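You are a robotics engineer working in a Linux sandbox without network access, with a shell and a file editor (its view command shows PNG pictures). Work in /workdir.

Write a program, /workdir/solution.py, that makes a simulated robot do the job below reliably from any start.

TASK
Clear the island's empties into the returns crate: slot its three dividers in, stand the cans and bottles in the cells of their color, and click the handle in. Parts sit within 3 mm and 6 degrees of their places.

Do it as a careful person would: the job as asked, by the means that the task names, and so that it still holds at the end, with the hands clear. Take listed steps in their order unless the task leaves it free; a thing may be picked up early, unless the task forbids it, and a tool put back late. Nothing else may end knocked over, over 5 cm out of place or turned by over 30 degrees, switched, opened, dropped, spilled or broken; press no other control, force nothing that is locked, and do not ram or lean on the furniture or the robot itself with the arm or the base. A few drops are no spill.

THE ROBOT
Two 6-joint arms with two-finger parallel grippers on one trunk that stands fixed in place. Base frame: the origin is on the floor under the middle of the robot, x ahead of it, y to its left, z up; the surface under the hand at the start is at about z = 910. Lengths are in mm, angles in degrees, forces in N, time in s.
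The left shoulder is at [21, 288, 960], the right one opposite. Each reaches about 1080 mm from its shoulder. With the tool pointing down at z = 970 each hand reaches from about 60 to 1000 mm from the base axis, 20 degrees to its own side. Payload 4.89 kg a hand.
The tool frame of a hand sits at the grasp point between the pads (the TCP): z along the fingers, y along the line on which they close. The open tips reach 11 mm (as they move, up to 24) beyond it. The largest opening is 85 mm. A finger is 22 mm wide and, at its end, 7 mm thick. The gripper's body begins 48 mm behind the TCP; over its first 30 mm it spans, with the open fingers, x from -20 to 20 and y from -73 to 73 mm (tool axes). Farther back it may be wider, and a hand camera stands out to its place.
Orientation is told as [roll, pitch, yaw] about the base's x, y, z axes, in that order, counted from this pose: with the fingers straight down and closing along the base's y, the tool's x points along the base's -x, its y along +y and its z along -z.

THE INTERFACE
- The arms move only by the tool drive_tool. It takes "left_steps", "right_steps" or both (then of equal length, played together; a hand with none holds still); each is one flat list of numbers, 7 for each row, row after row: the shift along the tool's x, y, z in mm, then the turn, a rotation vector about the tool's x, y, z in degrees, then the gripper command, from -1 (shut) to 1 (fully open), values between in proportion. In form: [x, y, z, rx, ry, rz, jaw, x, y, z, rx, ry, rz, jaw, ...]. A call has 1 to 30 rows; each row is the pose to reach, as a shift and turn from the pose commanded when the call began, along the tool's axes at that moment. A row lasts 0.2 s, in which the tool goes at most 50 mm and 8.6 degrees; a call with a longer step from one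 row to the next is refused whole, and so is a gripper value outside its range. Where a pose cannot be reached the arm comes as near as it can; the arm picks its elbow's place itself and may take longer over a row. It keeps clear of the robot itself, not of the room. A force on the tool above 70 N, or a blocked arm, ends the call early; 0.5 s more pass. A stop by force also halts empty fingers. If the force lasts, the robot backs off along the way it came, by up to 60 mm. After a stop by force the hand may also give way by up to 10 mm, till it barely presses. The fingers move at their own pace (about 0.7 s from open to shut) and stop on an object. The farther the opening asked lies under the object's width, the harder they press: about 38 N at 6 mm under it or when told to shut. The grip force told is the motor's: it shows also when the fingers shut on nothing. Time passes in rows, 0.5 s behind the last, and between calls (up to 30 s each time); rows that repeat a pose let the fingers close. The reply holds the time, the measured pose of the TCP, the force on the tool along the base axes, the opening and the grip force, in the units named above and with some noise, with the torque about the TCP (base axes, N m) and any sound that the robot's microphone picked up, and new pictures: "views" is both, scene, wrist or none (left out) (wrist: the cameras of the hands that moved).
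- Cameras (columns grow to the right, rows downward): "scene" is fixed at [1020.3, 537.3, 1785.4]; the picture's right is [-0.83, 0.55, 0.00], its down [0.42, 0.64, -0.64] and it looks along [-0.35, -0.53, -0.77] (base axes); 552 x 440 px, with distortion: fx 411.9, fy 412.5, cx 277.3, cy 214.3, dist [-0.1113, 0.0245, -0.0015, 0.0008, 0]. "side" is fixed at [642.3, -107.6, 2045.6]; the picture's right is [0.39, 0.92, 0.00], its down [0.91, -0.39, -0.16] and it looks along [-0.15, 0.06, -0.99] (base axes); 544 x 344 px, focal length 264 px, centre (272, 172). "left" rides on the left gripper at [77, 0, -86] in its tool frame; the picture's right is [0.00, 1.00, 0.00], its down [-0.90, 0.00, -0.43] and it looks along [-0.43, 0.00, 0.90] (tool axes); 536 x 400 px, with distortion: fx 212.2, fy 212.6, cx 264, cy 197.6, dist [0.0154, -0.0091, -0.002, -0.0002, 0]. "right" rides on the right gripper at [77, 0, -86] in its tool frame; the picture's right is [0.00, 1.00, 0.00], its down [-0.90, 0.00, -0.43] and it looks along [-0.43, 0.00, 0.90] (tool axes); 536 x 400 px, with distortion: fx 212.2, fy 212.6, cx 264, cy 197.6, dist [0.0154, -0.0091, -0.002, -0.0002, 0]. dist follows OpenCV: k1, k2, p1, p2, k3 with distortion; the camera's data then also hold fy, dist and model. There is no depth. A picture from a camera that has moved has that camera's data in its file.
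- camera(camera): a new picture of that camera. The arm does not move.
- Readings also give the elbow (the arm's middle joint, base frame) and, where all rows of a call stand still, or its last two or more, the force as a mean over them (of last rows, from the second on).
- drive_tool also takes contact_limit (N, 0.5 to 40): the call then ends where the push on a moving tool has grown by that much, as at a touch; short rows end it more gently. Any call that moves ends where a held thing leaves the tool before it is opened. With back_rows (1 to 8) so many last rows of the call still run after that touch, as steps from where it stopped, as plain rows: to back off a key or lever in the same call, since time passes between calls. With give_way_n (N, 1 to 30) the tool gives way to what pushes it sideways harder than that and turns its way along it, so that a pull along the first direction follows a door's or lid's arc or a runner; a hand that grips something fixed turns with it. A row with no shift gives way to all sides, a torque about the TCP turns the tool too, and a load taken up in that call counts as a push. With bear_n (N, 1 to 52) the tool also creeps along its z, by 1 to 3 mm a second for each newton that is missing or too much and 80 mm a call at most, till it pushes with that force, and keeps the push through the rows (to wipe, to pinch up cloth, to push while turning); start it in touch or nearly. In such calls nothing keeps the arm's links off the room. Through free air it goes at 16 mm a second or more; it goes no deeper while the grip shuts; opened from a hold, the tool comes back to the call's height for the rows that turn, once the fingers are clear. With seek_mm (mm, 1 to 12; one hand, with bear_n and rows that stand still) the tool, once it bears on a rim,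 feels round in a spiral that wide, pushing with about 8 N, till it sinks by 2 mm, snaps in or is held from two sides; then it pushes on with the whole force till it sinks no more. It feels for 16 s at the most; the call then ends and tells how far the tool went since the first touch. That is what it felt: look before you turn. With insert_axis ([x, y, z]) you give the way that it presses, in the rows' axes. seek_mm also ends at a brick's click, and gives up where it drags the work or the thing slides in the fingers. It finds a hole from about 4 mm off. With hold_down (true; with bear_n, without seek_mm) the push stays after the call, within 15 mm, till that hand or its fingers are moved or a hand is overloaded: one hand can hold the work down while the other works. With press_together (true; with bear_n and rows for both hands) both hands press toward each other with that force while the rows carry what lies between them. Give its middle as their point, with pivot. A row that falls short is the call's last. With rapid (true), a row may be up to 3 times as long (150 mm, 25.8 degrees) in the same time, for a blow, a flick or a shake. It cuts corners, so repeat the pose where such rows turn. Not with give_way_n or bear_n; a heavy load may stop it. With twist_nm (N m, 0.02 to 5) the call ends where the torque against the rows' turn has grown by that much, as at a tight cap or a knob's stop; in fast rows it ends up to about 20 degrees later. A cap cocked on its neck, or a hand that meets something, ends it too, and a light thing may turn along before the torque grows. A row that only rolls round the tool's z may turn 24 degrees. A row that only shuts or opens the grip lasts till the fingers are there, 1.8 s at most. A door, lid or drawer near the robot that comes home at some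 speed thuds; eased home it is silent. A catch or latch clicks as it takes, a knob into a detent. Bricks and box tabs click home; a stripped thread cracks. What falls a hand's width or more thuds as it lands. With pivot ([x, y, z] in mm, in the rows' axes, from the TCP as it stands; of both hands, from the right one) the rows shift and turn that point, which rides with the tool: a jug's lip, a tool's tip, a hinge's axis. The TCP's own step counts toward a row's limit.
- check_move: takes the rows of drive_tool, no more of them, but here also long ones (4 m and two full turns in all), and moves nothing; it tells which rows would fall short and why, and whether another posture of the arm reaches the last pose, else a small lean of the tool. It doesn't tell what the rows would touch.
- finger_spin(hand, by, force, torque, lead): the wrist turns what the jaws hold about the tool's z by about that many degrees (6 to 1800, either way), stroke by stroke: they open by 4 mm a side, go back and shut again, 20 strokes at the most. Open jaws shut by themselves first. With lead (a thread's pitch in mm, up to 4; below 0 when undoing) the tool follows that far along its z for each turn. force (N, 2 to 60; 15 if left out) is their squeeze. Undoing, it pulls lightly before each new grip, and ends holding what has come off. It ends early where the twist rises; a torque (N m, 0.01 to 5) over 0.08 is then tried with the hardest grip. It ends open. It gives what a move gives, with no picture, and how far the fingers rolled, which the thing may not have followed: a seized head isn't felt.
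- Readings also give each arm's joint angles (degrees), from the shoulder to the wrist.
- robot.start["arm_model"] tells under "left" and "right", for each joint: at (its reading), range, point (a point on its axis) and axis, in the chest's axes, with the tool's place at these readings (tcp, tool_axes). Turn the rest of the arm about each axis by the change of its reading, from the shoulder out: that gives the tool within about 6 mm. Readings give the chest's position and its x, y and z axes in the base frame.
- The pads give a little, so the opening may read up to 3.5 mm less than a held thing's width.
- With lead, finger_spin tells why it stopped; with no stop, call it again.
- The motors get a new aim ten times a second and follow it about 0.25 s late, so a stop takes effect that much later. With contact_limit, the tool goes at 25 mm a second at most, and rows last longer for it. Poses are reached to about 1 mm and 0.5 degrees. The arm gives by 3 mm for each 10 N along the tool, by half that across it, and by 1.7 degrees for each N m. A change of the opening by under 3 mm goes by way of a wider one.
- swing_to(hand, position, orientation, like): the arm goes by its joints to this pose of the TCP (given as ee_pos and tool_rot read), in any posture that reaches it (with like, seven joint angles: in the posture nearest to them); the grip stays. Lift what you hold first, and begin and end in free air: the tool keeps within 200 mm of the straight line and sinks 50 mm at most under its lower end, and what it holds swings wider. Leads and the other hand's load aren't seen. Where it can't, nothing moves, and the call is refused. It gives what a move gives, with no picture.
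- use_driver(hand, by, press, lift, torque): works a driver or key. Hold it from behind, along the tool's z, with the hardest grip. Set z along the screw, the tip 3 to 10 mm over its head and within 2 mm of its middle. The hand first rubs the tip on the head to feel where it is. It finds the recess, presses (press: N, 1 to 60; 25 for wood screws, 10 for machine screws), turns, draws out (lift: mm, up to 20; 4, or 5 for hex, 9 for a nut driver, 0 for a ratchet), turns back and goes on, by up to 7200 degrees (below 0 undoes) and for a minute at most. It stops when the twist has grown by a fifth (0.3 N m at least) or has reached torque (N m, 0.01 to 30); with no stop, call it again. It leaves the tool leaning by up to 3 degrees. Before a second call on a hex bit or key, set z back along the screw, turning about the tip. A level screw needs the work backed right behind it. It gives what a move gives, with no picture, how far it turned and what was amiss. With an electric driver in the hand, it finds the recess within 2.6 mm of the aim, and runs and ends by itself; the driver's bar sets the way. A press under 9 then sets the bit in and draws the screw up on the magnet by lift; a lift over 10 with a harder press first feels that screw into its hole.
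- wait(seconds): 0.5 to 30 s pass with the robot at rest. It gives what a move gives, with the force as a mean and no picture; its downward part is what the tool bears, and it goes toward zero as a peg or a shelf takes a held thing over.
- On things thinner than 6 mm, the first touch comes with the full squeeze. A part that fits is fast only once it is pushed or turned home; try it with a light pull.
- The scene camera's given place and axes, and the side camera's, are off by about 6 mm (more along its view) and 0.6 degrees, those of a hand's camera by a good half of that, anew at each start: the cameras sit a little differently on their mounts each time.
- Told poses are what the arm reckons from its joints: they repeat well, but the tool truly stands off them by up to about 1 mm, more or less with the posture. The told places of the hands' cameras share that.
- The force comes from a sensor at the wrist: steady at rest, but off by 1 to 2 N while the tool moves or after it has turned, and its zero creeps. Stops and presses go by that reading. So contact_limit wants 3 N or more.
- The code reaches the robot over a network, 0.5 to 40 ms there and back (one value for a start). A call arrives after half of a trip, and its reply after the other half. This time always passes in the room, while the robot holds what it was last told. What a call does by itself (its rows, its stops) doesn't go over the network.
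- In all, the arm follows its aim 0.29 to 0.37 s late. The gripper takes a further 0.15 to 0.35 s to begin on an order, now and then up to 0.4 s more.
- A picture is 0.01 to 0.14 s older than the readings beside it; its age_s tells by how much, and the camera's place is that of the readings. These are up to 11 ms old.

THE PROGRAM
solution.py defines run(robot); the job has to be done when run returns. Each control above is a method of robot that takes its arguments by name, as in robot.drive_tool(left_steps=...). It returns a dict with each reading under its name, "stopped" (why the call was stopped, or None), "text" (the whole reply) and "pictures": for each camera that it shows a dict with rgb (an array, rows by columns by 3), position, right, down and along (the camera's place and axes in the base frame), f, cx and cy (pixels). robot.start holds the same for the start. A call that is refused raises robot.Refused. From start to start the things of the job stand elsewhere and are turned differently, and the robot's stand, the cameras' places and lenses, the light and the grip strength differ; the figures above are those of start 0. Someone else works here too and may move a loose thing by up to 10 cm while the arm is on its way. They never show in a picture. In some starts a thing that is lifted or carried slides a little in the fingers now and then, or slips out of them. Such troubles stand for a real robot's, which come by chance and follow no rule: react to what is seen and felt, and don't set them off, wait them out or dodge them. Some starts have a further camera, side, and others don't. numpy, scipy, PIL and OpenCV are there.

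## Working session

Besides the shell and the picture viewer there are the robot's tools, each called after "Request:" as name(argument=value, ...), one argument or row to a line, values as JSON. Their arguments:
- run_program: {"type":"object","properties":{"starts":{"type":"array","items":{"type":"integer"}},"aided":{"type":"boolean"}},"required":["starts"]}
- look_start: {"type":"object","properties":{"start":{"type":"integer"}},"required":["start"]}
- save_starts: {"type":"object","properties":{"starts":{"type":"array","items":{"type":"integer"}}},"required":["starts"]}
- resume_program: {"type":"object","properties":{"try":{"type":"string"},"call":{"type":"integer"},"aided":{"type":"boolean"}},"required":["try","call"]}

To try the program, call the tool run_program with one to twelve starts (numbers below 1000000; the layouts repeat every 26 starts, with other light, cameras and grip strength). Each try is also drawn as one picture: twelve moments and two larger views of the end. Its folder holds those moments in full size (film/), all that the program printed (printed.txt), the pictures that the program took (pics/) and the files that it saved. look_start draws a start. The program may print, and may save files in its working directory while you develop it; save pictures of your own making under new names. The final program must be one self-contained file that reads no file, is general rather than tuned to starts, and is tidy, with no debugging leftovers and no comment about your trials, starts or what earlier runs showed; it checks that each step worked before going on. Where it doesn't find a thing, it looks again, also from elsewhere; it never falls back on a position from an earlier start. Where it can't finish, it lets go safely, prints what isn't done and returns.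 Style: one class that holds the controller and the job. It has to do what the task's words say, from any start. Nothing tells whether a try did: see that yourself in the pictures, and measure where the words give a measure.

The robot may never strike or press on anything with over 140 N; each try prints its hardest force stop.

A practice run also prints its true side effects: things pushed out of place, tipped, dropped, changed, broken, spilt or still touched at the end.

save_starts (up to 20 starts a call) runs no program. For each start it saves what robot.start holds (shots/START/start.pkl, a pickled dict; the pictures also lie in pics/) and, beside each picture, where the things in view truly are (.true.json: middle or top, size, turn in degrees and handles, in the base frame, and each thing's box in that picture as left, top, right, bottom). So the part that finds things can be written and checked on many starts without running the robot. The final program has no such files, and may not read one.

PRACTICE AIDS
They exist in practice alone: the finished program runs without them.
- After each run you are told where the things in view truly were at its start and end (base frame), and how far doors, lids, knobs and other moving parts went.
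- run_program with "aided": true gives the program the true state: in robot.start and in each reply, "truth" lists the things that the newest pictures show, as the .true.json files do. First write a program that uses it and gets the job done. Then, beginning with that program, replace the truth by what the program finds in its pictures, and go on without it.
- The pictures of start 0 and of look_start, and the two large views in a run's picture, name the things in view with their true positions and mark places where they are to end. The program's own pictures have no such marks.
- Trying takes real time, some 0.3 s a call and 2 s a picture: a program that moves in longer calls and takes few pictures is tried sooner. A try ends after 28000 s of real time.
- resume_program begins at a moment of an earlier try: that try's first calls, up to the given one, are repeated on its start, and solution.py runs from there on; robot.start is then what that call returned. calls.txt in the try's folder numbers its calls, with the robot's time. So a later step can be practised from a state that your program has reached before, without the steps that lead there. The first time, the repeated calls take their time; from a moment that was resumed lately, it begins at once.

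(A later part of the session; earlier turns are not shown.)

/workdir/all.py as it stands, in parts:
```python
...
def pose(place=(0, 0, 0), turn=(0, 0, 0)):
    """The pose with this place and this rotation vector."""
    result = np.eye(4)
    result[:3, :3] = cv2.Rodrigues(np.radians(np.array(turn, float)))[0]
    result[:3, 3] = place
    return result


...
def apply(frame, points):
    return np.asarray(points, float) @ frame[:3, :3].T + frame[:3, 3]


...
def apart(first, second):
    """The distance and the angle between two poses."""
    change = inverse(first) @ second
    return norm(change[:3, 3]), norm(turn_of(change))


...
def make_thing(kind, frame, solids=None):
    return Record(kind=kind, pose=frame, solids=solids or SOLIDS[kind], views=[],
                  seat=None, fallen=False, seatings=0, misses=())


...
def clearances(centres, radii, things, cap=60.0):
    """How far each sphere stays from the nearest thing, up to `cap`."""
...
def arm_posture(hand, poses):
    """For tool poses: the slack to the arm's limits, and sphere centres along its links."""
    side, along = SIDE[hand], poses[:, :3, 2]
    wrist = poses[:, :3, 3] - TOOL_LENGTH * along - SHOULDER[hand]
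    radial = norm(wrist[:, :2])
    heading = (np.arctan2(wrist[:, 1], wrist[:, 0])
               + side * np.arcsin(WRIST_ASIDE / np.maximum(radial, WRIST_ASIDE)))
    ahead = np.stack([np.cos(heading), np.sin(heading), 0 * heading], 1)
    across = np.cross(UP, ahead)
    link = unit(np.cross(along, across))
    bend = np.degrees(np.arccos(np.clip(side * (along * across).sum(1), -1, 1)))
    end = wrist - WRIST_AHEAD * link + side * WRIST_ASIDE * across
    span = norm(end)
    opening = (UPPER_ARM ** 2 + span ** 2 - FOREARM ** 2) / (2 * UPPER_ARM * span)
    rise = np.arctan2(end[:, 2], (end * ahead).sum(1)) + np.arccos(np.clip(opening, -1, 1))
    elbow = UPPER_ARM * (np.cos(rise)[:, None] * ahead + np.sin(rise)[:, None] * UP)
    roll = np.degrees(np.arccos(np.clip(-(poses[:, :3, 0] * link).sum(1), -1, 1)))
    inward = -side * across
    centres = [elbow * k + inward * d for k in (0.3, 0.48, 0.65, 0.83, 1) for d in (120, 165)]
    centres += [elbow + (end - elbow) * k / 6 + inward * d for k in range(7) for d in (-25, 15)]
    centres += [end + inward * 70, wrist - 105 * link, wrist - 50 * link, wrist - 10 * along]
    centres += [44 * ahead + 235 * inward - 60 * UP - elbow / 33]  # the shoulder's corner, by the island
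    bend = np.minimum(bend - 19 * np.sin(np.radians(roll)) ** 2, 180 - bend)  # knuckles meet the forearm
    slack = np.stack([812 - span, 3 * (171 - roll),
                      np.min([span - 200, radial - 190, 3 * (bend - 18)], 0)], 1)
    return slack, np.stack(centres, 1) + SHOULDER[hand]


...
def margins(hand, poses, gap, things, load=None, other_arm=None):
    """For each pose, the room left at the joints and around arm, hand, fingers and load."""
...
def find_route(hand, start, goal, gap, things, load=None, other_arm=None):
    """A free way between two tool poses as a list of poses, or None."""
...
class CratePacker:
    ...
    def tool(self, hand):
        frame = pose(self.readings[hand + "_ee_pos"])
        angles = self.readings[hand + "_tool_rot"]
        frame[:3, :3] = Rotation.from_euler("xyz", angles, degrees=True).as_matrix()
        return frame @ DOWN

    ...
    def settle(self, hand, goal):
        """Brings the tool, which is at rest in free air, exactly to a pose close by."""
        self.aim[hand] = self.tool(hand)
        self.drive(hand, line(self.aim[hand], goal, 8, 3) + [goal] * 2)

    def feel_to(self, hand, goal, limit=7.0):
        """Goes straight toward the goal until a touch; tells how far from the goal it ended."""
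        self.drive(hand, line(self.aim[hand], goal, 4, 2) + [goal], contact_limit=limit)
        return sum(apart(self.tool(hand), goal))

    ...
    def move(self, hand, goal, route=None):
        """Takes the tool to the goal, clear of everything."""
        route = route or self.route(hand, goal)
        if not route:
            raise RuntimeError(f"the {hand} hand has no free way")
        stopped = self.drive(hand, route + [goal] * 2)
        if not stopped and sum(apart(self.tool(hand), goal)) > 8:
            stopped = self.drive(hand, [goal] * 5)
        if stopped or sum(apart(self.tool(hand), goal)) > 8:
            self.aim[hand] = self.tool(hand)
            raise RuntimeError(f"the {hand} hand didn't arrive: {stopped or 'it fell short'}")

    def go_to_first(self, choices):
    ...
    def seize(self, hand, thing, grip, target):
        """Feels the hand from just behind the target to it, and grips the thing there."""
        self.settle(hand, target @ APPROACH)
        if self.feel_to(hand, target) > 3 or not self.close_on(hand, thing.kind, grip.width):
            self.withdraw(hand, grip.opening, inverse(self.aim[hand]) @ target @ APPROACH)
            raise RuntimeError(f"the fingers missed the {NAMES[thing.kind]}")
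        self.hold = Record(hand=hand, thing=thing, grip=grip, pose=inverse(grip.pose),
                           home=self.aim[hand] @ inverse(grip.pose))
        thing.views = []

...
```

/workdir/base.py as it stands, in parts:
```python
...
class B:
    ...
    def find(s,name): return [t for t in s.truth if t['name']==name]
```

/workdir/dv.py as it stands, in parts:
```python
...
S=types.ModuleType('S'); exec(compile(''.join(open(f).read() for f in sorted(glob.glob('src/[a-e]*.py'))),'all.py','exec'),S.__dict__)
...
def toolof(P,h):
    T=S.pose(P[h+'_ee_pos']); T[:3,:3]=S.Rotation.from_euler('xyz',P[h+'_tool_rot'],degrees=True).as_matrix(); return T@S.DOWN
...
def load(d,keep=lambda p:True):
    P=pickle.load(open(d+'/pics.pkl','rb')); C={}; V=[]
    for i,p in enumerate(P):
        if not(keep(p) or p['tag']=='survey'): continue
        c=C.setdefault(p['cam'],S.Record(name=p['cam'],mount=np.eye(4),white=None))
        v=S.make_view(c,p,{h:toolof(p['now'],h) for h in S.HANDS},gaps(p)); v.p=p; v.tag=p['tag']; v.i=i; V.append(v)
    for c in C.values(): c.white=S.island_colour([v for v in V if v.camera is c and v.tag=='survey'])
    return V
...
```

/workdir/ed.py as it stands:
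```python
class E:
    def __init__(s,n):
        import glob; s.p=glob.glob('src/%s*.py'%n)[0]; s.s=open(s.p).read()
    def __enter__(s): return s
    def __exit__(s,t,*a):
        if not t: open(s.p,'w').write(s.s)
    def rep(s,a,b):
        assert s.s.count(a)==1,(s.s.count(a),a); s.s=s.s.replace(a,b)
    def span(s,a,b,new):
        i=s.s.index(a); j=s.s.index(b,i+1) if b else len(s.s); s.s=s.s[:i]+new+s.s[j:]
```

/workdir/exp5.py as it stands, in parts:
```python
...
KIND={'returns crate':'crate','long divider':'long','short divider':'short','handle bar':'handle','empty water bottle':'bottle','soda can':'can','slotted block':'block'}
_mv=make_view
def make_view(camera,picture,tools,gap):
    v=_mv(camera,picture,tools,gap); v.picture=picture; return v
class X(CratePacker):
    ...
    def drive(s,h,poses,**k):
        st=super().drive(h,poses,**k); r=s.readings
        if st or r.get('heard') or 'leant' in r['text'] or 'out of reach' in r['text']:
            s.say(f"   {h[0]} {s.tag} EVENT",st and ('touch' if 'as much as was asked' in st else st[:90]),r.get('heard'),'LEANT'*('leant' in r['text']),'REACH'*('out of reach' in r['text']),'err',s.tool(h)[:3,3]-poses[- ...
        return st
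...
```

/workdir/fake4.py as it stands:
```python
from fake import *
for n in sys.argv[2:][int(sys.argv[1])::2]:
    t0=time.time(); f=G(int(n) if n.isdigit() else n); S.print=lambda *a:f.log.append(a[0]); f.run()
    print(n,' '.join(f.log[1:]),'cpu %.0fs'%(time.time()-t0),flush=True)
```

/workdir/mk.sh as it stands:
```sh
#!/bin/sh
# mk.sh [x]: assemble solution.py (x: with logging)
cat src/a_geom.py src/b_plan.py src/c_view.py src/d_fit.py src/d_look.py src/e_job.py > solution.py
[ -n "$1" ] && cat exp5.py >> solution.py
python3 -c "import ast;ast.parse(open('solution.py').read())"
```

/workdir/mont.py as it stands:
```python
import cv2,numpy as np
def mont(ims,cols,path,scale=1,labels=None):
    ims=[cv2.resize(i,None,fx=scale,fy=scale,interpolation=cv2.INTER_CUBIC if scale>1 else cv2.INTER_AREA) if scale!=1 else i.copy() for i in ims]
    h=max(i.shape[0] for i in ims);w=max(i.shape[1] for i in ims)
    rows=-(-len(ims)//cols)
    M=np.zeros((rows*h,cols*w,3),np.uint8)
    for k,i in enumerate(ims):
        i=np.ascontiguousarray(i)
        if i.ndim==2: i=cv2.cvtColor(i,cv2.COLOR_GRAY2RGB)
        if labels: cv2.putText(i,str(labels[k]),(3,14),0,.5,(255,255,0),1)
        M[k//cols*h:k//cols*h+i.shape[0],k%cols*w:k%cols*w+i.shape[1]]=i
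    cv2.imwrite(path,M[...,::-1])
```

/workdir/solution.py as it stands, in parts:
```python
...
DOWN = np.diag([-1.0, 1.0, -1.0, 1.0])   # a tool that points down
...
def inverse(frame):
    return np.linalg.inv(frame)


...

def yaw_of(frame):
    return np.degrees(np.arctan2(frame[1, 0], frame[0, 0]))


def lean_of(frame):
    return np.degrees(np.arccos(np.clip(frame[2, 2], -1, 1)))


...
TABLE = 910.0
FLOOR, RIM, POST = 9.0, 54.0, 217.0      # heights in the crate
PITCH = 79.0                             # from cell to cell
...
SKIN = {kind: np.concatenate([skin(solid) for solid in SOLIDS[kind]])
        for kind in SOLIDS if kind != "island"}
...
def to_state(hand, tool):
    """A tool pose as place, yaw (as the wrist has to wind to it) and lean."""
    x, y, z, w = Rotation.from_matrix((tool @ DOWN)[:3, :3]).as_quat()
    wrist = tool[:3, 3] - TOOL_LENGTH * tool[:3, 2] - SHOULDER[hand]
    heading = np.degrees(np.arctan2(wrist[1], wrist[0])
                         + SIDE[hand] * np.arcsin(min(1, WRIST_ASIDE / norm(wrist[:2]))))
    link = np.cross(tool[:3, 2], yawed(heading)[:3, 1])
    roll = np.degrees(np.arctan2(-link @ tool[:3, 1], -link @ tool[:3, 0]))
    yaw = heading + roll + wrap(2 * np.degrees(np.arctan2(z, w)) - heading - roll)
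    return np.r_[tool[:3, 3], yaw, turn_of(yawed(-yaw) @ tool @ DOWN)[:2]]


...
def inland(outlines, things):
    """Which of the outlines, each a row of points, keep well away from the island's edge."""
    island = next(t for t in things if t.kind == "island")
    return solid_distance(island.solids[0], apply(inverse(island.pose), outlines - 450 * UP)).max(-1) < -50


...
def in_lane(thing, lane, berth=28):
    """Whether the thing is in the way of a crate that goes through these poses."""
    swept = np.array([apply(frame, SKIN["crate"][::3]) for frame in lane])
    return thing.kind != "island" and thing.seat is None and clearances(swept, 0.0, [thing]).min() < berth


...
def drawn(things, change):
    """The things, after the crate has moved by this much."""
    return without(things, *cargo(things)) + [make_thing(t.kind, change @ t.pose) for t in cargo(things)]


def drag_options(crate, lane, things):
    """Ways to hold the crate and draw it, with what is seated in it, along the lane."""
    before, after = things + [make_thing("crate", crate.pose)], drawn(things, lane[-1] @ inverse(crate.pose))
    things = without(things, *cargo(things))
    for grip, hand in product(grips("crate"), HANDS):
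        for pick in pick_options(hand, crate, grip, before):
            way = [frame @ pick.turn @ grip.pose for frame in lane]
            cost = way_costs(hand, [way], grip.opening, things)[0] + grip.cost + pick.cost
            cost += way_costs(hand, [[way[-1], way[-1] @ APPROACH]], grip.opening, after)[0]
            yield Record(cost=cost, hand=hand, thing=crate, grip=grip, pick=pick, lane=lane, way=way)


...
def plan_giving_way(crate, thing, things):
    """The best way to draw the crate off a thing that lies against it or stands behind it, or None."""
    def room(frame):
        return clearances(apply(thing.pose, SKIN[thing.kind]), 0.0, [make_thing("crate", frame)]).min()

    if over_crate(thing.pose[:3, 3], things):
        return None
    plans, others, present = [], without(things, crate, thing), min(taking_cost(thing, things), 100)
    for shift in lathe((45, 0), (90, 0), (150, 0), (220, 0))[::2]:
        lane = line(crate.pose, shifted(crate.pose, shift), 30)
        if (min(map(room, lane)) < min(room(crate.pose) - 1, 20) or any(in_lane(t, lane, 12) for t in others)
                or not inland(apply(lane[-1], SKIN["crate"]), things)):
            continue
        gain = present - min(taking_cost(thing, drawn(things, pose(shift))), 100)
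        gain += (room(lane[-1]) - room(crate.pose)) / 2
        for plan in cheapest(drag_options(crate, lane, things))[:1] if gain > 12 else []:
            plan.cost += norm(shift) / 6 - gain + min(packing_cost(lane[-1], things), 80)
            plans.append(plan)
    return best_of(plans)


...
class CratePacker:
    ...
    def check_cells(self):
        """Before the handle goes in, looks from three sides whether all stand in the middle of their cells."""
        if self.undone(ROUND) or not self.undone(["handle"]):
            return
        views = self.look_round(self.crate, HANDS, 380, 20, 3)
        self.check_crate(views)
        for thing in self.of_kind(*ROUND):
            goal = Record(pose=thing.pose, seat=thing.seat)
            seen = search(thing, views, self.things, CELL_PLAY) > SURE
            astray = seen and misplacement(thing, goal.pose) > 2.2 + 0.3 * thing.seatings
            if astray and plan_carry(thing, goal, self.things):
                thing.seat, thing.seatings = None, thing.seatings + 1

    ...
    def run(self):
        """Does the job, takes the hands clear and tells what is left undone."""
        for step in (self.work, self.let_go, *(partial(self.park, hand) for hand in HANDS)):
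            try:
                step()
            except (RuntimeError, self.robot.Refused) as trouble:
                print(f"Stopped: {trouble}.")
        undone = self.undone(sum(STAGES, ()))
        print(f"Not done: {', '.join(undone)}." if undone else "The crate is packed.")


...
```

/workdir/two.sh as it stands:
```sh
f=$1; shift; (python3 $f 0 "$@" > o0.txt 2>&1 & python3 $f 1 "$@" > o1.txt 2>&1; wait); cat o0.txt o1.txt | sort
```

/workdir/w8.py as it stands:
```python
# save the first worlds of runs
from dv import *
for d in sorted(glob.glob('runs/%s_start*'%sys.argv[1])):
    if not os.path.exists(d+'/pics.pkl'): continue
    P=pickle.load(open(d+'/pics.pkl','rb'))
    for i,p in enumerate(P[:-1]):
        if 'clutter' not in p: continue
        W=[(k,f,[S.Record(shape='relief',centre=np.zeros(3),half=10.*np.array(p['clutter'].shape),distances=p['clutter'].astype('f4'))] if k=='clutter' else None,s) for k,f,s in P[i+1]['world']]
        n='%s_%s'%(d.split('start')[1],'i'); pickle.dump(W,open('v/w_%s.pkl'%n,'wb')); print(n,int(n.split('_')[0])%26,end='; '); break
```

```bash
cd /workdir && cat > n12.py <<'E'
from dv import *
np.set_printoptions(suppress=True,precision=1,linewidth=200)
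P=pickle.load(open('runs/024_start300/pics.pkl','rb'))
for i in range(48,64):
    p=P[i]; print(i,p['tag'],round(p['now']['t']),[(t['name'][:5],t['centre'],t.get('yaw')) for t in p['truth'] if t['name'] in('returns crate','chip bag','apple')])
W=[S.make_thing(k,q) for k,q,s in P[52]['world'] if k!='clutter']
a,b=(toolof(P[i]['now'],'left') for i in (51,52))
for t in W:
    m=S.margins('left',[b],77,[t])[0]
    if m[4:].min()<30: print(t.kind,m)
r=S.find_route('left',a,b,77,W); print(S.margins('left',r,77,W)[:,4])
E
python3 n12.py | cut -c1-200; grep -a -c LEANT runs/02[0-4]*/printed.txt | grep -v ':0'
```

```text
48 done 483 [('retur', [744.0, 183.0, 1018.0], 90.0), ('apple', [561.0, 191.0, 944.0], 120.0), ('chip ', [555.0, 375.0, 945.0], None)]
49 inspect 493 [('retur', [744.0, 183.0, 1018.0], 90.0), ('apple', [561.0, 191.0, 944.0], 120.0), ('chip ', [555.0, 375.0, 945.0], None)]
50 near 512 [('retur', [744.0, 183.0, 1018.0], 90.0), ('apple', [561.0, 191.0, 944.0], 120.0), ('chip ', [555.0, 375.0, 945.0], None)]
51 inspect 545 [('retur', [744.0, 183.0, 1018.0], 90.0), ('apple', [561.0, 191.0, 944.0], 120.0), ('chip ', [555.0, 375.0, 945.0], None)]
52 near 554 [('retur', [745.0, 183.0, 1019.0], 90.0), ('apple', [561.0, 191.0, 944.0], 120.0)]
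53 again 566 [('retur', [745.0, 183.0, 1018.0], 90.0)]
54 again 566 [('retur', [745.0, 183.0, 1018.0], 90.0)]
55 again 568 [('retur', [745.0, 183.0, 1018.0], 90.0)]
56 again 572 [('retur', [745.0, 183.0, 1018.0], 90.0), ('apple', [561.0, 191.0, 944.0], 120.0), ('chip ', [555.0, 375.0, 945.0], None)]
57 again 575 [('retur', [745.0, 183.0, 1018.0], 90.0), ('chip ', [555.0, 375.0, 945.0], None)]
58 again 578 [('retur', [745.0, 183.0, 1018.0], 90.0)]
59 again 582 [('retur', [745.0, 183.0, 1018.0], 90.0)]
60 again 585 [('retur', [745.0, 183.0, 1018.0], 90.0)]
61 inspect 601 [('retur', [745.0, 183.0, 1018.0], 90.0), ('apple', [561.0, 191.0, 944.0], 120.0), ('chip ', [555.0, 375.0, 945.0], None)]
62 near 610 [('retur', [745.0, 183.0, 1018.0], 90.0), ('apple', [561.0, 191.0, 944.0], 120.0)]
63 inspect 637 [('retur', [745.0, 183.0, 1018.0], 90.0), ('chip ', [555.0, 375.0, 945.0], None), ('apple', [561.0, 191.0, 944.0], 120.0)]
crate [ 40.  124.5 102.3 338.2   3.6  60.   60. ]
red [ 40.  124.5 102.3 338.2  60.   56.4  19.3]
[60.  60.  60.  60.  60.  50.7 40.1 28.4 15.9  3.6]
runs/024_start300/printed.txt:3
```

```bash
cd /workdir && cat > n12.py <<'E'
from dv import *
np.set_printoptions(suppress=True,precision=0,linewidth=200)
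P=pickle.load(open('runs/024_start300/pics.pkl','rb'))
W=[S.make_thing(k,q) for k,q,s in P[52]['world'] if k=='crate']
for i in (52,62):
    b=toolof(P[i]['now'],'left')
    for T in (b,b@S.pose((0,0,25)),b@S.pose((0,0,50))):
        c=S.arm_posture('left',T[None])[1][0]; print(S.clearances(c,S.ARM_RADII,W)[10:])
c=S.arm_posture('left',b[None])[1][0]
print(np.c_[c,S.ARM_RADII][18:]); print(S.apply(W[0].pose,[(120,0,217),(-120,0,217)]))
E
python3 n12.py | cut -c1-200
```

```text
[60. 60. 60. 60. 60. 60. 60. 60. 60. 60. 60. 53. 60. 60. 26. 10. 60. 60. 60.]
[60. 60. 60. 60. 60. 60. 60. 60. 60. 44. 60. 34. 60. 49. 17. 11. 60. 60. 60.]
[60. 60. 60. 60. 60. 60. 60. 60. 60. 24. 57. 17. 60. 42. 17. 23. 60. 60. 60.]
[60. 60. 60. 60. 60. 60. 60. 60. 60. 60. 60. 53. 60. 60. 28. 11. 60. 60. 60.]
[60. 60. 60. 60. 60. 60. 60. 60. 60. 44. 60. 34. 60. 50. 19. 12. 60. 60. 60.]
[60. 60. 60. 60. 60. 60. 60. 60. 60. 24. 58. 18. 60. 44. 19. 24. 60. 60. 60.]
[[ 675.  445. 1178.   57.]
 [ 675.  405. 1178.   57.]
 [ 740.  445. 1174.   55.]
 [ 740.  405. 1174.   55.]
 [ 805.  445. 1170.   52.]
 [ 805.  405. 1170.   52.]
 [ 805.  350. 1170.   46.]
 [ 801.  286. 1167.   46.]
 [ 850.  286. 1192.   46.]
 [ 892.  292. 1221.   46.]
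 [  93.  185.  893.    0.]]
[[ 745.  303. 1127.]
 [ 744.   63. 1127.]]
```

```bash
cd /workdir && cat > n13.py <<'E'
import sys; sys.path.insert(0,'.')
from ed import E
with E('a') as e:
    e.rep('wrist - 105 * link, wrist - 50 * link','wrist - 120 * link, wrist - 60 * link')
with E('e') as e:
    e.rep('''        if stopped or sum(apart(self.tool(hand), goal)) > 8:
            self.aim[hand] = self.tool(hand)
            raise RuntimeError(f"the {hand} hand didn't arrive: {stopped or 'it fell short'}")
''','''        if stopped or sum(apart(self.tool(hand), goal)) > 20:
            self.aim[hand] = self.tool(hand)
            raise RuntimeError(f"the {hand} hand didn't arrive: {stopped or 'it fell short'}")
        if sum(apart(self.tool(hand), goal)) > 6:
            self.settle(hand, goal)
''')
    e.rep('if self.feel_to(hand, target) > 3 or','if self.feel_to(hand, target) > 4 or')
s=open('exp5.py').read(); s=s.replace("""'LEANT'*('leant' in r['text'])""","""('LEANT '+r['text'][max(0,r['text'].find('leant')-25):][:65])*('leant' in r['text'])"""); open('exp5.py','w').write(s)
E
python3 n13.py; python3 w8.py 024; time sh two.sh fake4.py 300_i 289_i 260_i 6_i 274_i 268_i 267_i 275_i | cut -c1-300
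```

```text
289_i 3; 295_i 9; 296_i 10; 300_i 14; 305_i 19; 306_i 20; 308_i 22; 309_i 23; 260_i lon:r-10(14) sho:r+0(16) sho:r+0(13) gre:l+0(2) gre:l+0(3) red:l+30(15) red:r-60(39)->[480. -90.] red:l+30(29) bot:l-15(2) bot:l-15(2) audit han:r-30(14) The crate is packed. cpu 116s
267_i lon:r-10(14) sho:l+10(20) sho:r-10(13) gre:l+0(2) gre:l+15(4) red:l+15(17) red:r-45(39)->[ 480. -270.] red:l+15(29) bot:l-15(2) bot:l+0(1) audit han:r-30(14) The crate is packed. cpu 132s
268_i lon:r-10(13) sho:r-10(17) sho:r-10(13) gre:l-15(3) gre:l+0(2) red:l+15(16) red:l+15(31) bot:l-15(2) bot:l-30(4) audit han:r-20c-12(104)->[ 630. -270.] han:l-20(13) The crate is packed. cpu 127s
274_i lon:l-10(13) sho:l+0(20) sho:r-10(14) gre:l+0(2) gre:l+0(2) red:l+15(16) bot:l-30(2)->[450.  60.] red:l-60(39)->[780. 420.] red:l+30(29) bot:l-15(2) bot:l+0(1) audit han:r-40(18) The crate is packed. cpu 150s
275_i lon:l-10(12) sho:l+0(17) sho:r-10(13) gre:l+0(3) red:l-30(25) bot:l+0(51)->[330. 150.] gre:l-75(33)->[390.   0.] gre:l+0(2) red:l+15(29) bot:l+0(1) bot:l-15(2) audit han:r-40(21) The crate is packed. cpu 154s
289_i lon:l-10(14) sho:l+10(24) sho:r-10(14) gre:l+0(2) gre:l-15(5) red:l+15(15) red:l+30(36) bot:l-15(2) bot:l+0(1) audit han:r-40(17) The crate is packed. cpu 134s
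300_i lon:l-10(13) sho:l+0(19) sho:r-10(14) gre:l+0(2) gre:l+0(2) red:l+15(16) bot:l-15(2) RECOVER RECOVER RECOVER Stopped: a red can isn't to be found or to be reached. Not done: red can, bottle, handle. cpu 78s
6_i lon:l-10(13) sho:r-10(17) sho:r-10(13) gre:l+0(3) gre:l+0(3) red:l+15(15) red:l+30(38) bot:l-15(2) bot:l+0(2) audit han:r-40(15) The crate is packed. cpu 96s
real	8m32.230s
user	16m15.399s
sys	0m1.029s
```

```bash
cd /workdir && ./mk.sh && awk 'length>108{print FNR": "length}' solution.py | tr '\n' ' '; cat > lint.py <<'E'
import ast,collections,builtins
src=open('solution.py').read(); T=ast.parse(src)
uses=collections.Counter(n.id for n in ast.walk(T) if isinstance(n,ast.Name) and isinstance(n.ctx,ast.Load)); uses.update(n.attr for n in ast.walk(T) if isinstance(n,ast.Attribute) and isinstance(n.ctx,ast.Load))
defs=set(dir(builtins))
for n in ast.walk(T):
    names=[n.name] if isinstance(n,(ast.FunctionDef,ast.ClassDef,ast.ExceptHandler)) else [n.id] if isinstance(n,ast.Name) and isinstance(n.ctx,ast.Store) else [(n.asname or n.name)] if isinstance(n,ast.alias) else [n.arg] if isinstance(n,ast.arg) else []
    defs.update(names)
    for x in names:
        if not uses[x] and x!='_': print('unused',x)
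for n in ast.walk(T):
    if isinstance(n,ast.Name) and n.id not in defs: print('undefined',n.id,n.lineno)
    if isinstance(n,ast.FunctionDef):
        L={m.id for m in ast.walk(n) if isinstance(m,ast.Name) and isinstance(m.ctx,ast.Load)}
        for m in ast.walk(n):
            x=m.id if isinstance(m,ast.Name) and isinstance(m.ctx,ast.Store) else m.arg if isinstance(m,ast.arg) else '_'
            if x not in L and x not in('_','self'): print('unused local',n.name,x)
G={x for n in T.body for m in ([n] if isinstance(n,(ast.FunctionDef,ast.ClassDef)) else []) for x in [m.name]}
for n in ast.walk(T):
    if isinstance(n,ast.FunctionDef):
        for m in ast.walk(n):
            x=m.id if isinstance(m,ast.Name) and isinstance(m.ctx,ast.Store) else m.arg if isinstance(m,ast.arg) else None
            if x in G: print('shadow',n.name,x)
E
python3 lint.py; grep -n '#' solution.py | grep -v -- '# ---' | sed 's/.*#/#/' | tr '\n' ' '
```

```text
783: 109 824: 109 1264: 109 1367: 110 1398: 109 1412: 111 1884: 111 unused yaw_of
unused __init__
unused RIM
unused local to_state x
unused local to_state y
unused local likely_poses score
unused local likely_poses score
# a tool that points down # half a turn about a thing's length # heights in the crate # from cell to cell # what can be set down anywhere # the shoulder's corner, by the island # knuckles meet the forearm # near an end, it may be as tight as it is there # where one hand shows or passes a thing to the other # the hand's camera in the tool frame # the middle of its view past the fingers # how the thing can slide in it # by a post, from its side # its ends and its height show only from the side # the edge score from which a thing counts as seen # of a lying can # convex parts that show by their outline # where the slotted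 block can hold what # narrow peaks are gleams or shadows # the left tool's places and forward leans, for two rounds # looks and carries for the things of one kind # kept clear of till it is mapped # the tool's poses at grips that came to nothing # it has fallen, and is somewhere below # the tall bottles last 
```

```bash
cd /workdir && cat > n13.py <<'E'
import sys; sys.path.insert(0,'.')
from ed import E
with E('a') as e:
    e.span('def yaw_of','def lean_of','')
    e.rep('FLOOR, RIM, POST = 9.0, 54.0, 217.0      #','FLOOR, POST = 9.0, 217.0                 #')
    e.rep('    x, y, z, w = Rotation.from_matrix((tool @ DOWN)[:3, :3]).as_quat()\n','    z, w = Rotation.from_matrix((tool @ DOWN)[:3, :3]).as_quat()[2:]\n')
with E('e') as e:
    e.rep('''            except (RuntimeError, self.robot.Refused) as trouble:
''','''            except Exception as trouble:  # whatever it was, the hands still have to let go and go clear
''')
    e.rep('''"""Before the handle goes in, looks from three sides whether all stand in the middle of their cells."""''','''"""Before the handle goes in, looks from three sides whether all stand centred in their cells."""''')
with E('b') as e:
    e.rep('''    before, after = things + [make_thing("crate", crate.pose)], drawn(things, lane[-1] @ inverse(crate.pose))
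''','''    before = things + [make_thing("crate", crate.pose)]
    after = drawn(things, lane[-1] @ inverse(crate.pose))
''')
    e.rep('''        if (min(map(room, lane)) < min(room(crate.pose) - 1, 20) or any(in_lane(t, lane, 12) for t in others)
                or not inland(apply(lane[-1], SKIN["crate"]), things)):
''','''        if (min(map(room, lane)) < min(room(crate.pose) - 1, 20)
                or any(in_lane(t, lane, 12) for t in others)
                or not inland(apply(lane[-1], SKIN["crate"]), things)):
''')
Y="def yaw_of(frame): return np.degrees(np.arctan2(frame[1, 0], frame[0, 0]))\n"
s=open('exp5.py').read(); open('exp5.py','w').write(s.replace('_mv=make_view\n',Y+'_mv=make_view\n'))
open('dv.py','a').write(Y+'S.yaw_of=yaw_of\n')
E
python3 n13.py; ./mk.sh; python3 lint.py; cp solution.py clean_v2.py; python3 -c "import solution"; rm -rf __pycache__
```

```text
unused __init__
unused local likely_poses score
unused local likely_poses score
```

Request:
run_program(
  starts=[313,314,316,317,323,324,325,329,336,337],
)

```text
start 313: the program ran to its end; ended at 666 s after 195 calls; force stops 0; side effects: none; picture: runs/025_start313/film.png
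truly, at the start (base frame, mm): returns crate middle [625.0, 184.0, 1018.0], turned 93.0 degrees; long divider middle [629.0, -133.0, 949.0], turned 79.0 degrees; short divider middle [697.0, -146.0, 949.0], turned 79.0 degrees; short divider middle [663.0, -139.0, 949.0], turned 79.0 degrees; soda can middle [832.0, -135.0, 971.0], turned -70.0 degrees; soda can middle [827.0, 311.0, 971.0], turned -96.0 degrees; soda can middle [402.0, -5.0, 971.0], turned 123.0 degrees; soda can middle [619.0, 408.0, 971.0], turned -122.0 degrees; empty water bottle middle [290.0, 27.0, 1010.0], turned -97.0 degrees; empty water bottle middle [511.0, -49.0, 1010.0], turned -2.0 degrees; handle bar middle [781.0, 110.0, 919.0], turned 99.0 degrees; bottle cap middle [511.0, -49.0, 1108.0], turned -2.0 degrees; bottle cap middle [290.0, 27.0, 1108.0], turned -97.0 degrees; apple middle [461.0, 191.0, 944.0], turned 120.0 degrees; chip bag middle [455.0, 375.0, 945.0]; slotted block middle [674.0, -142.0, 922.0], turned 79.0 degrees
truly, at the end (base frame, mm): returns crate middle [625.0, 184.0, 1018.0], turned 93.0 degrees; long divider middle [629.0, -132.0, 949.0], turned 79.0 degrees; short divider middle [697.0, -146.0, 949.0], turned 79.0 degrees; short divider middle [663.0, -139.0, 949.0], turned 79.0 degrees; soda can middle [832.0, -135.0, 971.0], turned -70.0 degrees; soda can middle [827.0, 311.0, 971.0], turned -96.0 degrees; soda can middle [402.0, -5.0, 971.0], turned 123.0 degrees; soda can middle [619.0, 408.0, 971.0], turned -122.0 degrees; empty water bottle middle [290.0, 27.0, 1010.0], turned -97.0 degrees; empty water bottle middle [331.0, -150.0, 1010.0], turned -2.0 degrees; handle bar middle [781.0, 110.0, 919.0], turned 99.0 degrees; bottle cap middle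 [331.0, -150.0, 1108.0], turned -2.0 degrees; bottle cap middle [290.0, 27.0, 1108.0], turned -97.0 degrees
Looking again: the long divider has slipped out.
Stopped: a long divider isn't to be found or to be reached.
Not done: long divider, short divider, green can, red can, bottle, handle.

start 314: the program ran to its end; ended at 1431 s after 505 calls; force stops 0; side effects: none; picture: runs/025_start314/film.png
truly, at the start (base frame, mm): returns crate middle [633.0, 205.0, 1018.0], turned 94.0 degrees; long divider middle [592.0, -175.0, 949.0], turned 102.0 degrees; short divider middle [660.0, -161.0, 949.0], turned 102.0 degrees; short divider middle [626.0, -168.0, 949.0], turned 102.0 degrees; soda can middle [813.0, 160.0, 971.0], turned -148.0 degrees; soda can middle [925.0, 192.0, 971.0], turned -90.0 degrees; soda can middle [550.0, 17.0, 971.0], turned -12.0 degrees; soda can middle [700.0, 545.0, 971.0], turned -53.0 degrees; empty water bottle middle [259.0, 132.0, 1010.0], turned 131.0 degrees; empty water bottle middle [386.0, -51.0, 1010.0], turned 121.0 degrees; handle bar middle [822.0, -69.0, 919.0], turned 57.0 degrees; bottle cap middle [386.0, -51.0, 1108.0], turned 121.0 degrees; apple middle [461.0, 191.0, 944.0], turned 120.0 degrees; chip bag middle [455.0, 375.0, 945.0]; bottle cap middle [259.0, 132.0, 1108.0], turned 131.0 degrees; slotted block middle [637.0, -166.0, 922.0], turned 102.0 degrees
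truly, at the end (base frame, mm): returns crate middle [630.0, 213.0, 1018.0], turned 95.0 degrees; long divider middle [631.0, 213.0, 950.0], turned 95.0 degrees; short divider middle [627.0, 252.0, 950.0], turned 5.0 degrees; short divider middle [634.0, 173.0, 950.0], turned 5.0 degrees; soda can middle [599.0, 132.0, 980.0], turned 112.0 degrees; soda can middle [676.0, 138.0, 980.0], turned 170.0 degrees; soda can middle [592.0, 209.0, 980.0], turned -157.0 degrees; soda can middle [669.0, 217.0, 980.0], turned 60.0 degrees; empty water bottle middle [663.0, 293.0, 1019.0], turned -89.0 degrees; empty water bottle middle [584.0, 288.0, 1019.0], turned 9.0 degrees; handle bar middle [630.0, 213.0, 1116.0], turned -85.0 degrees; bottle cap middle [584.0, 288.0, 1117.0], turned 9.0 degrees; bottle cap middle [663.0, 293.0, 1117.0], turned -89.0 degrees
truly, parts that move: tongs arm turns from 0 (shut) to 8 (open) degrees: -0 at the start, -0 to -0 on the way, -0 at the end; cutlery drawer slides from 0 (shut) to 400 (open) mm: 0 at the start, 0 to 0 on the way, 0 at the end
Looking again: the left hand didn't arrive: stopped in row 10 (left hand): the held thing left the tool; the commanded pose is now the measured one.
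Looking again: the handle has slipped out.
Looking again: the handle doesn't go in.
The crate is packed.

start 316: the program ran to its end; ended at 788 s after 275 calls; force stops 0; side effects: none; picture: runs/025_start316/film.png
truly, at the start (base frame, mm): returns crate middle [701.0, 149.0, 1018.0], turned 88.0 degrees; long divider middle [675.0, -162.0, 949.0], turned 79.0 degrees; short divider middle [744.0, -175.0, 949.0], turned 79.0 degrees; short divider middle [710.0, -168.0, 949.0], turned 79.0 degrees; soda can middle [855.0, 12.0, 971.0], turned -153.0 degrees; soda can middle [835.0, 394.0, 971.0], turned 89.0 degrees; soda can middle [565.0, -194.0, 971.0], turned -43.0 degrees; soda can middle [631.0, 344.0, 971.0], turned 109.0 degrees; empty water bottle middle [354.0, 39.0, 1010.0], turned -126.0 degrees; empty water bottle middle [590.0, -39.0, 1010.0], turned -92.0 degrees; handle bar middle [776.0, -181.0, 927.0], turned 79.0 degrees; bottle cap middle [590.0, -39.0, 1108.0], turned -92.0 degrees; bottle cap middle [354.0, 39.0, 1108.0], turned -126.0 degrees; apple middle [511.0, 141.0, 944.0], turned 120.0 degrees; chip bag middle [505.0, 325.0, 945.0]; slotted block middle [721.0, -171.0, 922.0], turned 79.0 degrees
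truly, at the end (base frame, mm): returns crate middle [697.0, 155.0, 1018.0], turned 88.0 degrees; long divider middle [697.0, 155.0, 950.0], turned -92.0 degrees; short divider middle [699.0, 195.0, 950.0], turned -2.0 degrees; short divider middle [697.0, 116.0, 950.0], turned 178.0 degrees; soda can middle [655.0, 78.0, 980.0], turned 131.0 degrees; soda can middle [734.0, 76.0, 980.0], turned -33.0 degrees; soda can middle [737.0, 153.0, 980.0], turned 91.0 degrees; soda can middle [657.0, 156.0, 980.0], turned 122.0 degrees; empty water bottle middle [739.0, 234.0, 1019.0], turned -8.0 degrees; empty water bottle middle [660.0, 236.0, 1019.0], turned 131.0 degrees; handle bar middle [697.0, 155.0, 1116.0], turned 88.0 degrees; bottle cap middle [660.0, 236.0, 1117.0], turned 131.0 degrees
truly, parts that move: tongs arm turns from 0 (shut) to 8 (open) degrees: -0 at the start, -0 to -0 on the way, -0 at the end
Looking again: the green can isn't where it was.
The crate is packed.

start 317: the program ran to its end; ended at 786 s after 273 calls; force stops 0; side effects: none; picture: runs/025_start317/film.png
truly, at the start (base frame, mm): returns crate middle [680.0, 106.0, 1018.0], turned 96.0 degrees; long divider middle [672.0, -226.0, 949.0], turned 104.0 degrees; short divider middle [740.0, -210.0, 949.0], turned 104.0 degrees; short divider middle [706.0, -218.0, 949.0], turned 104.0 degrees; soda can middle [850.0, 200.0, 971.0], turned -99.0 degrees; soda can middle [747.0, 319.0, 971.0], turned -74.0 degrees; soda can middle [544.0, -137.0, 971.0], turned -34.0 degrees; soda can middle [635.0, 353.0, 971.0], turned 55.0 degrees; empty water bottle middle [434.0, -121.0, 1010.0], turned 68.0 degrees; empty water bottle middle [470.0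, -2.0, 1010.0], turned -115.0 degrees; handle bar middle [897.0, -103.0, 919.0], turned -79.0 degrees; bottle cap middle [434.0, -121.0, 1108.0], turned 68.0 degrees; bottle cap middle [470.0, -2.0, 1108.0], turned -115.0 degrees; apple middle [511.0, 141.0, 944.0], turned 120.0 degrees; chip bag middle [505.0, 325.0, 945.0]
truly, at the end (base frame, mm): returns crate middle [677.0, 111.0, 1018.0], turned 96.0 degrees; long divider middle [677.0, 111.0, 950.0], turned 96.0 degrees; short divider middle [682.0, 72.0, 950.0], turned 6.0 degrees; short divider middle [673.0, 150.0, 950.0], turned 6.0 degrees; soda can middle [726.0, 36.0, 980.0], turned -154.0 degrees; soda can middle [647.0, 28.0, 980.0], turned -39.0 degrees; soda can middle [638.0, 107.0, 980.0], turned 122.0 degrees; soda can middle [716.0, 115.0, 980.0], turned -58.0 degrees; empty water bottle middle [630.0, 185.0, 1019.0], turned -61.0 degrees; empty water bottle middle [708.0, 194.0, 1019.0], turned 11.0 degrees; handle bar middle [677.0, 111.0, 1116.0], turned -84.0 degrees; bottle cap middle [630.0, 185.0, 1117.0], turned -61.0 degrees
The crate is packed.

start 323: the program ran to its end; ended at 866 s after 314 calls; force stops 0; side effects: none; picture: runs/025_start323/film.png
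truly, at the start (base frame, mm): returns crate middle [722.0, 22.0, 1018.0], turned 104.0 degrees; long divider middle [681.0, -317.0, 949.0], turned 115.0 degrees; short divider middle [745.0, -288.0, 949.0], turned 115.0 degrees; short divider middle [713.0, -303.0, 949.0], turned 115.0 degrees; soda can middle [921.0, -157.0, 971.0], turned -155.0 degrees; soda can middle [660.0, 443.0, 971.0], turned -130.0 degrees; soda can middle [480.0, -123.0, 971.0], turned 34.0 degrees; soda can middle [860.0, 229.0, 971.0], turned -25.0 degrees; empty water bottle middle [568.0, -335.0, 1010.0], turned 84.0 degrees; empty water bottle middle [537.0, -249.0, 1010.0], turned 91.0 degrees; handle bar middle [774.0, -275.0, 927.0], turned 115.0 degrees; bottle cap middle [568.0, -335.0, 1108.0], turned 84.0 degrees; bottle cap middle [537.0, -249.0, 1108.0], turned 91.0 degrees; apple middle [511.0, 41.0, 944.0], turned 120.0 degrees; chip bag middle [505.0, 225.0, 945.0]; slotted block middle [723.0, -298.0, 922.0], turned 115.0 degrees
truly, at the end (base frame, mm): returns crate middle [717.0, 25.0, 1018.0], turned 105.0 degrees; long divider middle [717.0, 25.0, 950.0], turned 105.0 degrees; short divider middle [728.0, -13.0, 950.0], turned 15.0 degrees; short divider middle [707.0, 63.0, 950.0], turned -166.0 degrees; soda can middle [699.0, -62.0, 980.0], turned 159.0 degrees; soda can middle [776.0, -40.0, 980.0], turned 49.0 degrees; soda can middle [755.0, 35.0, 980.0], turned -177.0 degrees; soda can middle [678.0, 15.0, 980.0], turned 66.0 degrees; empty water bottle middle [660.0, 90.0, 1019.0], turned -36.0 degrees; empty water bottle middle [735.0, 111.0, 1019.0], turned 125.0 degrees; handle bar middle [717.0, 25.0, 1116.0], turned 105.0 degrees
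truly, parts that move: tongs arm turns from 0 (shut) to 8 (open) degrees: -0 at the start, -0 to -0 on the way, -0 at the end
The crate is packed.

start 324: the program ran to its end; ended at 554 s after 190 calls; force stops 0; side effects: none; picture: runs/025_start324/film.png
truly, at the start (base frame, mm): returns crate middle [676.0, 163.0, 1018.0], turned 87.0 degrees; long divider middle [740.0, -137.0, 949.0], turned 70.0 degrees; short divider middle [806.0, -160.0, 949.0], turned 70.0 degrees; short divider middle [773.0, -148.0, 949.0], turned 70.0 degrees; soda can middle [907.0, 217.0, 971.0], turned -23.0 degrees; soda can middle [901.0, 68.0, 971.0], turned -161.0 degrees; soda can middle [497.0, -14.0, 971.0], turned 0.0 degrees; soda can middle [784.0, 421.0, 971.0], turned 116.0 degrees; empty water bottle middle [405.0, 4.0, 1010.0], turned 170.0 degrees; empty water bottle middle [537.0, -129.0, 1010.0], turned -29.0 degrees; handle bar middle [836.0, -171.0, 927.0], turned 70.0 degrees; bottle cap middle [405.0, 4.0, 1108.0], turned 170.0 degrees; bottle cap middle [537.0, -129.0, 1108.0], turned -29.0 degrees; apple middle [511.0, 141.0, 944.0], turned 120.0 degrees; chip bag middle [505.0, 325.0, 945.0]
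truly, at the end (base frame, mm): returns crate middle [674.0, 166.0, 1018.0], turned 88.0 degrees; long divider middle [674.0, 166.0, 950.0], turned 88.0 degrees; short divider middle [673.0, 127.0, 950.0], turned -2.0 degrees; short divider middle [676.0, 205.0, 950.0], turned -3.0 degrees; soda can middle [907.0, 217.0, 971.0], turned -23.0 degrees; soda can middle [901.0, 68.0, 971.0], turned -161.0 degrees; soda can middle [497.0, -14.0, 971.0], turned 0.0 degrees; soda can middle [715.0, 165.0, 980.0], turned -111.0 degrees; empty water bottle middle [405.0, 4.0, 1010.0], turned 170.0 degrees; empty water bottle middle [537.0, -129.0, 1010.0], turned -29.0 degrees; handle bar middle [836.0, -171.0, 927.0], turned 70.0 degrees; bottle cap middle [537.0, -129.0, 1108.0], turned -29.0 degrees; bottle cap middle [405.0, 4.0, 1108.0], turned 170.0 degrees
truly, parts that move: cutlery drawer slides from 0 (shut) to 400 (open) mm: 0 at the start, 0 to 0 on the way, 0 at the end; tongs arm turns from 0 (shut) to 8 (open) degrees: -0 at the start, -0 to -0 on the way, -0 at the end
Stopped: too many tries with the green can have failed.
Not done: green can, red can, bottle, handle.

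start 325: the program ran to its end; ended at 689 s after 273 calls; force stops 0; side effects: none; picture: runs/025_start325/film.png
truly, at the start (base frame, mm): returns crate middle [630.0, 236.0, 1018.0], turned 96.0 degrees; long divider middle [568.0, -70.0, 949.0], turned 85.0 degrees; short divider middle [638.0, -77.0, 949.0], turned 85.0 degrees; short divider middle [603.0, -73.0, 949.0], turned 85.0 degrees; soda can middle [854.0, 274.0, 971.0], turned 74.0 degrees; soda can middle [906.0, 415.0, 971.0], turned -4.0 degrees; soda can middle [265.0, 275.0, 971.0], turned 17.0 degrees; soda can middle [678.0, 496.0, 971.0], turned -66.0 degrees; empty water bottle middle [316.0, 153.0, 1010.0], turned 153.0 degrees; empty water bottle middle [462.0, -66.0, 1010.0], turned -14.0 degrees; handle bar middle [811.0, -60.0, 919.0], turned -100.0 degrees; bottle cap middle [462.0, -66.0, 1108.0], turned -14.0 degrees; bottle cap middle [316.0, 153.0, 1108.0], turned 153.0 degrees; apple middle [461.0, 241.0, 944.0], turned 120.0 degrees; chip bag middle [455.0, 425.0, 945.0]; slotted block middle [614.0, -75.0, 922.0], turned 85.0 degrees
truly, at the end (base frame, mm): returns crate middle [632.0, 241.0, 1018.0], turned 98.0 degrees; long divider middle [633.0, 242.0, 950.0], turned -82.0 degrees; short divider middle [627.0, 280.0, 950.0], turned 8.0 degrees; short divider middle [638.0, 202.0, 950.0], turned -172.0 degrees; soda can middle [684.0, 167.0, 980.0], turned 56.0 degrees; soda can middle [604.0, 157.0, 980.0], turned -102.0 degrees; soda can middle [671.0, 247.0, 980.0], turned -95.0 degrees; soda can middle [593.0, 235.0, 980.0], turned -164.0 degrees; empty water bottle middle [583.0, 315.0, 1019.0], turned 26.0 degrees; empty water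 bottle middle [660.0, 326.0, 1019.0], turned 109.0 degrees; handle bar middle [632.0, 241.0, 1116.0], turned -82.0 degrees; bottle cap middle [583.0, 315.0, 1117.0], turned 26.0 degrees; bottle cap middle [660.0, 326.0, 1117.0], turned 109.0 degrees
truly, parts that move: tongs arm turns from 0 (shut) to 8 (open) degrees: -0 at the start, -0 to -0 on the way, -0 at the end
The crate is packed.

start 329: the program ran to its end; ended at 733 s after 258 calls; force stops 0; side effects: none; picture: runs/025_start329/film.png
truly, at the start (base frame, mm): returns crate middle [628.0, 174.0, 1018.0], turned 84.0 degrees; long divider middle [591.0, -163.0, 949.0], turned 101.0 degrees; short divider middle [660.0, -149.0, 949.0], turned 101.0 degrees; short divider middle [625.0, -156.0, 949.0], turned 101.0 degrees; soda can middle [839.0, -63.0, 971.0], turned 152.0 degrees; soda can middle [866.0, 295.0, 971.0], turned 152.0 degrees; soda can middle [469.0, -56.0, 971.0], turned 100.0 degrees; soda can middle [733.0, 400.0, 971.0], turned 67.0 degrees; empty water bottle middle [338.0, -11.0, 1010.0], turned 90.0 degrees; empty water bottle middle [445.0, 64.0, 1010.0], turned -87.0 degrees; handle bar middle [691.0, -143.0, 927.0], turned 101.0 degrees; bottle cap middle [445.0, 64.0, 1108.0], turned -87.0 degrees; bottle cap middle [338.0, -11.0, 1108.0], turned 90.0 degrees; slotted block middle [637.0, -154.0, 922.0], turned 101.0 degrees; apple middle [461.0, 191.0, 944.0], turned 120.0 degrees; chip bag middle [455.0, 375.0, 945.0]
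truly, at the end (base frame, mm): returns crate middle [626.0, 179.0, 1018.0], turned 84.0 degrees; long divider middle [626.0, 180.0, 950.0], turned -96.0 degrees; short divider middle [621.0, 141.0, 950.0], turned -6.0 degrees; short divider middle [630.0, 219.0, 950.0], turned 173.0 degrees; soda can middle [579.0, 106.0, 980.0], turned 101.0 degrees; soda can middle [655.0, 97.0, 980.0], turned 25.0 degrees; soda can middle [664.0, 176.0, 980.0], turned 124.0 degrees; soda can middle [587.0, 184.0, 980.0], turned 1.0 degrees; empty water bottle middle [594.0, 263.0, 1019.0], turned -51.0 degrees; empty water bottle middle [673.0, 253.0, 1019.0], turned 27.0 degrees; handle bar middle [626.0, 179.0, 1116.0], turned 84.0 degrees; bottle cap middle [594.0, 263.0, 1117.0], turned -51.0 degrees
The crate is packed.

start 336: the program ran to its end; ended at 735 s after 273 calls; force stops 0; side effects: none; picture: runs/025_start336/film.png
truly, at the start (base frame, mm): returns crate middle [666.0, 137.0, 1018.0], turned 90.0 degrees; long divider middle [730.0, -232.0, 949.0], turned 115.0 degrees; short divider middle [794.0, -203.0, 949.0], turned 115.0 degrees; short divider middle [762.0, -217.0, 949.0], turned 115.0 degrees; soda can middle [897.0, 36.0, 971.0], turned -72.0 degrees; soda can middle [875.0, 271.0, 971.0], turned 0.0 degrees; soda can middle [493.0, -165.0, 971.0], turned -164.0 degrees; soda can middle [560.0, 461.0, 971.0], turned -66.0 degrees; empty water bottle middle [359.0, 149.0, 1010.0], turned 172.0 degrees; empty water bottle middle [605.0, -121.0, 1010.0], turned -61.0 degrees; handle bar middle [823.0, -189.0, 927.0], turned 115.0 degrees; bottle cap middle [359.0, 149.0, 1108.0], turned 172.0 degrees; bottle cap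 middle [605.0, -121.0, 1108.0], turned -61.0 degrees; apple middle [511.0, 141.0, 944.0], turned 120.0 degrees; chip bag middle [505.0, 325.0, 945.0]; slotted block middle [772.0, -212.0, 922.0], turned 115.0 degrees
truly, at the end (base frame, mm): returns crate middle [663.0, 142.0, 1018.0], turned 89.0 degrees; long divider middle [663.0, 142.0, 950.0], turned -91.0 degrees; short divider middle [662.0, 103.0, 950.0], turned -1.0 degrees; short divider middle [664.0, 181.0, 950.0], turned -1.0 degrees; soda can middle [702.0, 62.0, 980.0], turned -132.0 degrees; soda can middle [623.0, 63.0, 980.0], turned 16.0 degrees; soda can middle [624.0, 143.0, 980.0], turned 89.0 degrees; soda can middle [703.0, 142.0, 980.0], turned 39.0 degrees; empty water bottle middle [705.0, 220.0, 1019.0], turned -62.0 degrees; empty water bottle middle [625.0, 221.0, 1019.0], turned 89.0 degrees; handle bar middle [663.0, 142.0, 1116.0], turned -91.0 degrees; bottle cap middle [625.0, 221.0, 1117.0], turned 89.0 degrees
truly, parts that move: tongs arm turns from 0 (shut) to 8 (open) degrees: -0 at the start, -0 to -0 on the way, -0 at the end
The crate is packed.

start 337: the program ran to its end; ended at 807 s after 293 calls; force stops 0; side effects: none; picture: runs/025_start337/film.png
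truly, at the start (base frame, mm): returns crate middle [692.0, 15.0, 1018.0], turned 102.0 degrees; long divider middle [659.0, -299.0, 949.0], turned 107.0 degrees; short divider middle [726.0, -279.0, 949.0], turned 107.0 degrees; short divider middle [693.0, -289.0, 949.0], turned 107.0 degrees; soda can middle [873.0, -63.0, 971.0], turned -12.0 degrees; soda can middle [892.0, 190.0, 971.0], turned -112.0 degrees; soda can middle [458.0, -276.0, 971.0], turned 82.0 degrees; soda can middle [713.0, 353.0, 971.0], turned 49.0 degrees; empty water bottle middle [477.0, -94.0, 1010.0], turned 85.0 degrees; empty water bottle middle [561.0, -190.0, 1010.0], turned 23.0 degrees; handle bar middle [757.0, -270.0, 927.0], turned 107.0 degrees; bottle cap middle [561.0, -190.0, 1108.0], turned 23.0 degrees; bottle cap middle [477.0, -94.0, 1108.0], turned 85.0 degrees; apple middle [511.0, 41.0, 944.0], turned 120.0 degrees; chip bag middle [505.0, 225.0, 945.0]; slotted block middle [704.0, -286.0, 922.0], turned 107.0 degrees
truly, at the end (base frame, mm): returns crate middle [683.0, 24.0, 1018.0], turned 101.0 degrees; long divider middle [683.0, 24.0, 950.0], turned -79.0 degrees; short divider middle [675.0, 63.0, 950.0], turned 10.0 degrees; short divider middle [691.0, -14.0, 950.0], turned 11.0 degrees; soda can middle [737.0, -46.0, 980.0], turned -62.0 degrees; soda can middle [658.0, -61.0, 980.0], turned 153.0 degrees; soda can middle [645.0, 17.0, 980.0], turned 92.0 degrees; soda can middle [722.0, 32.0, 980.0], turned -90.0 degrees; empty water bottle middle [708.0, 110.0, 1019.0], turned -144.0 degrees; empty water bottle middle [629.0, 96.0, 1019.0], turned 170.0 degrees; handle bar middle [683.0, 24.0, 1116.0], turned 101.0 degrees
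truly, parts that move: tongs arm turns from 0 (shut) to 8 (open) degrees: -0 at the start, -0 to -0 on the way, -0 at the end
The crate is packed.
```

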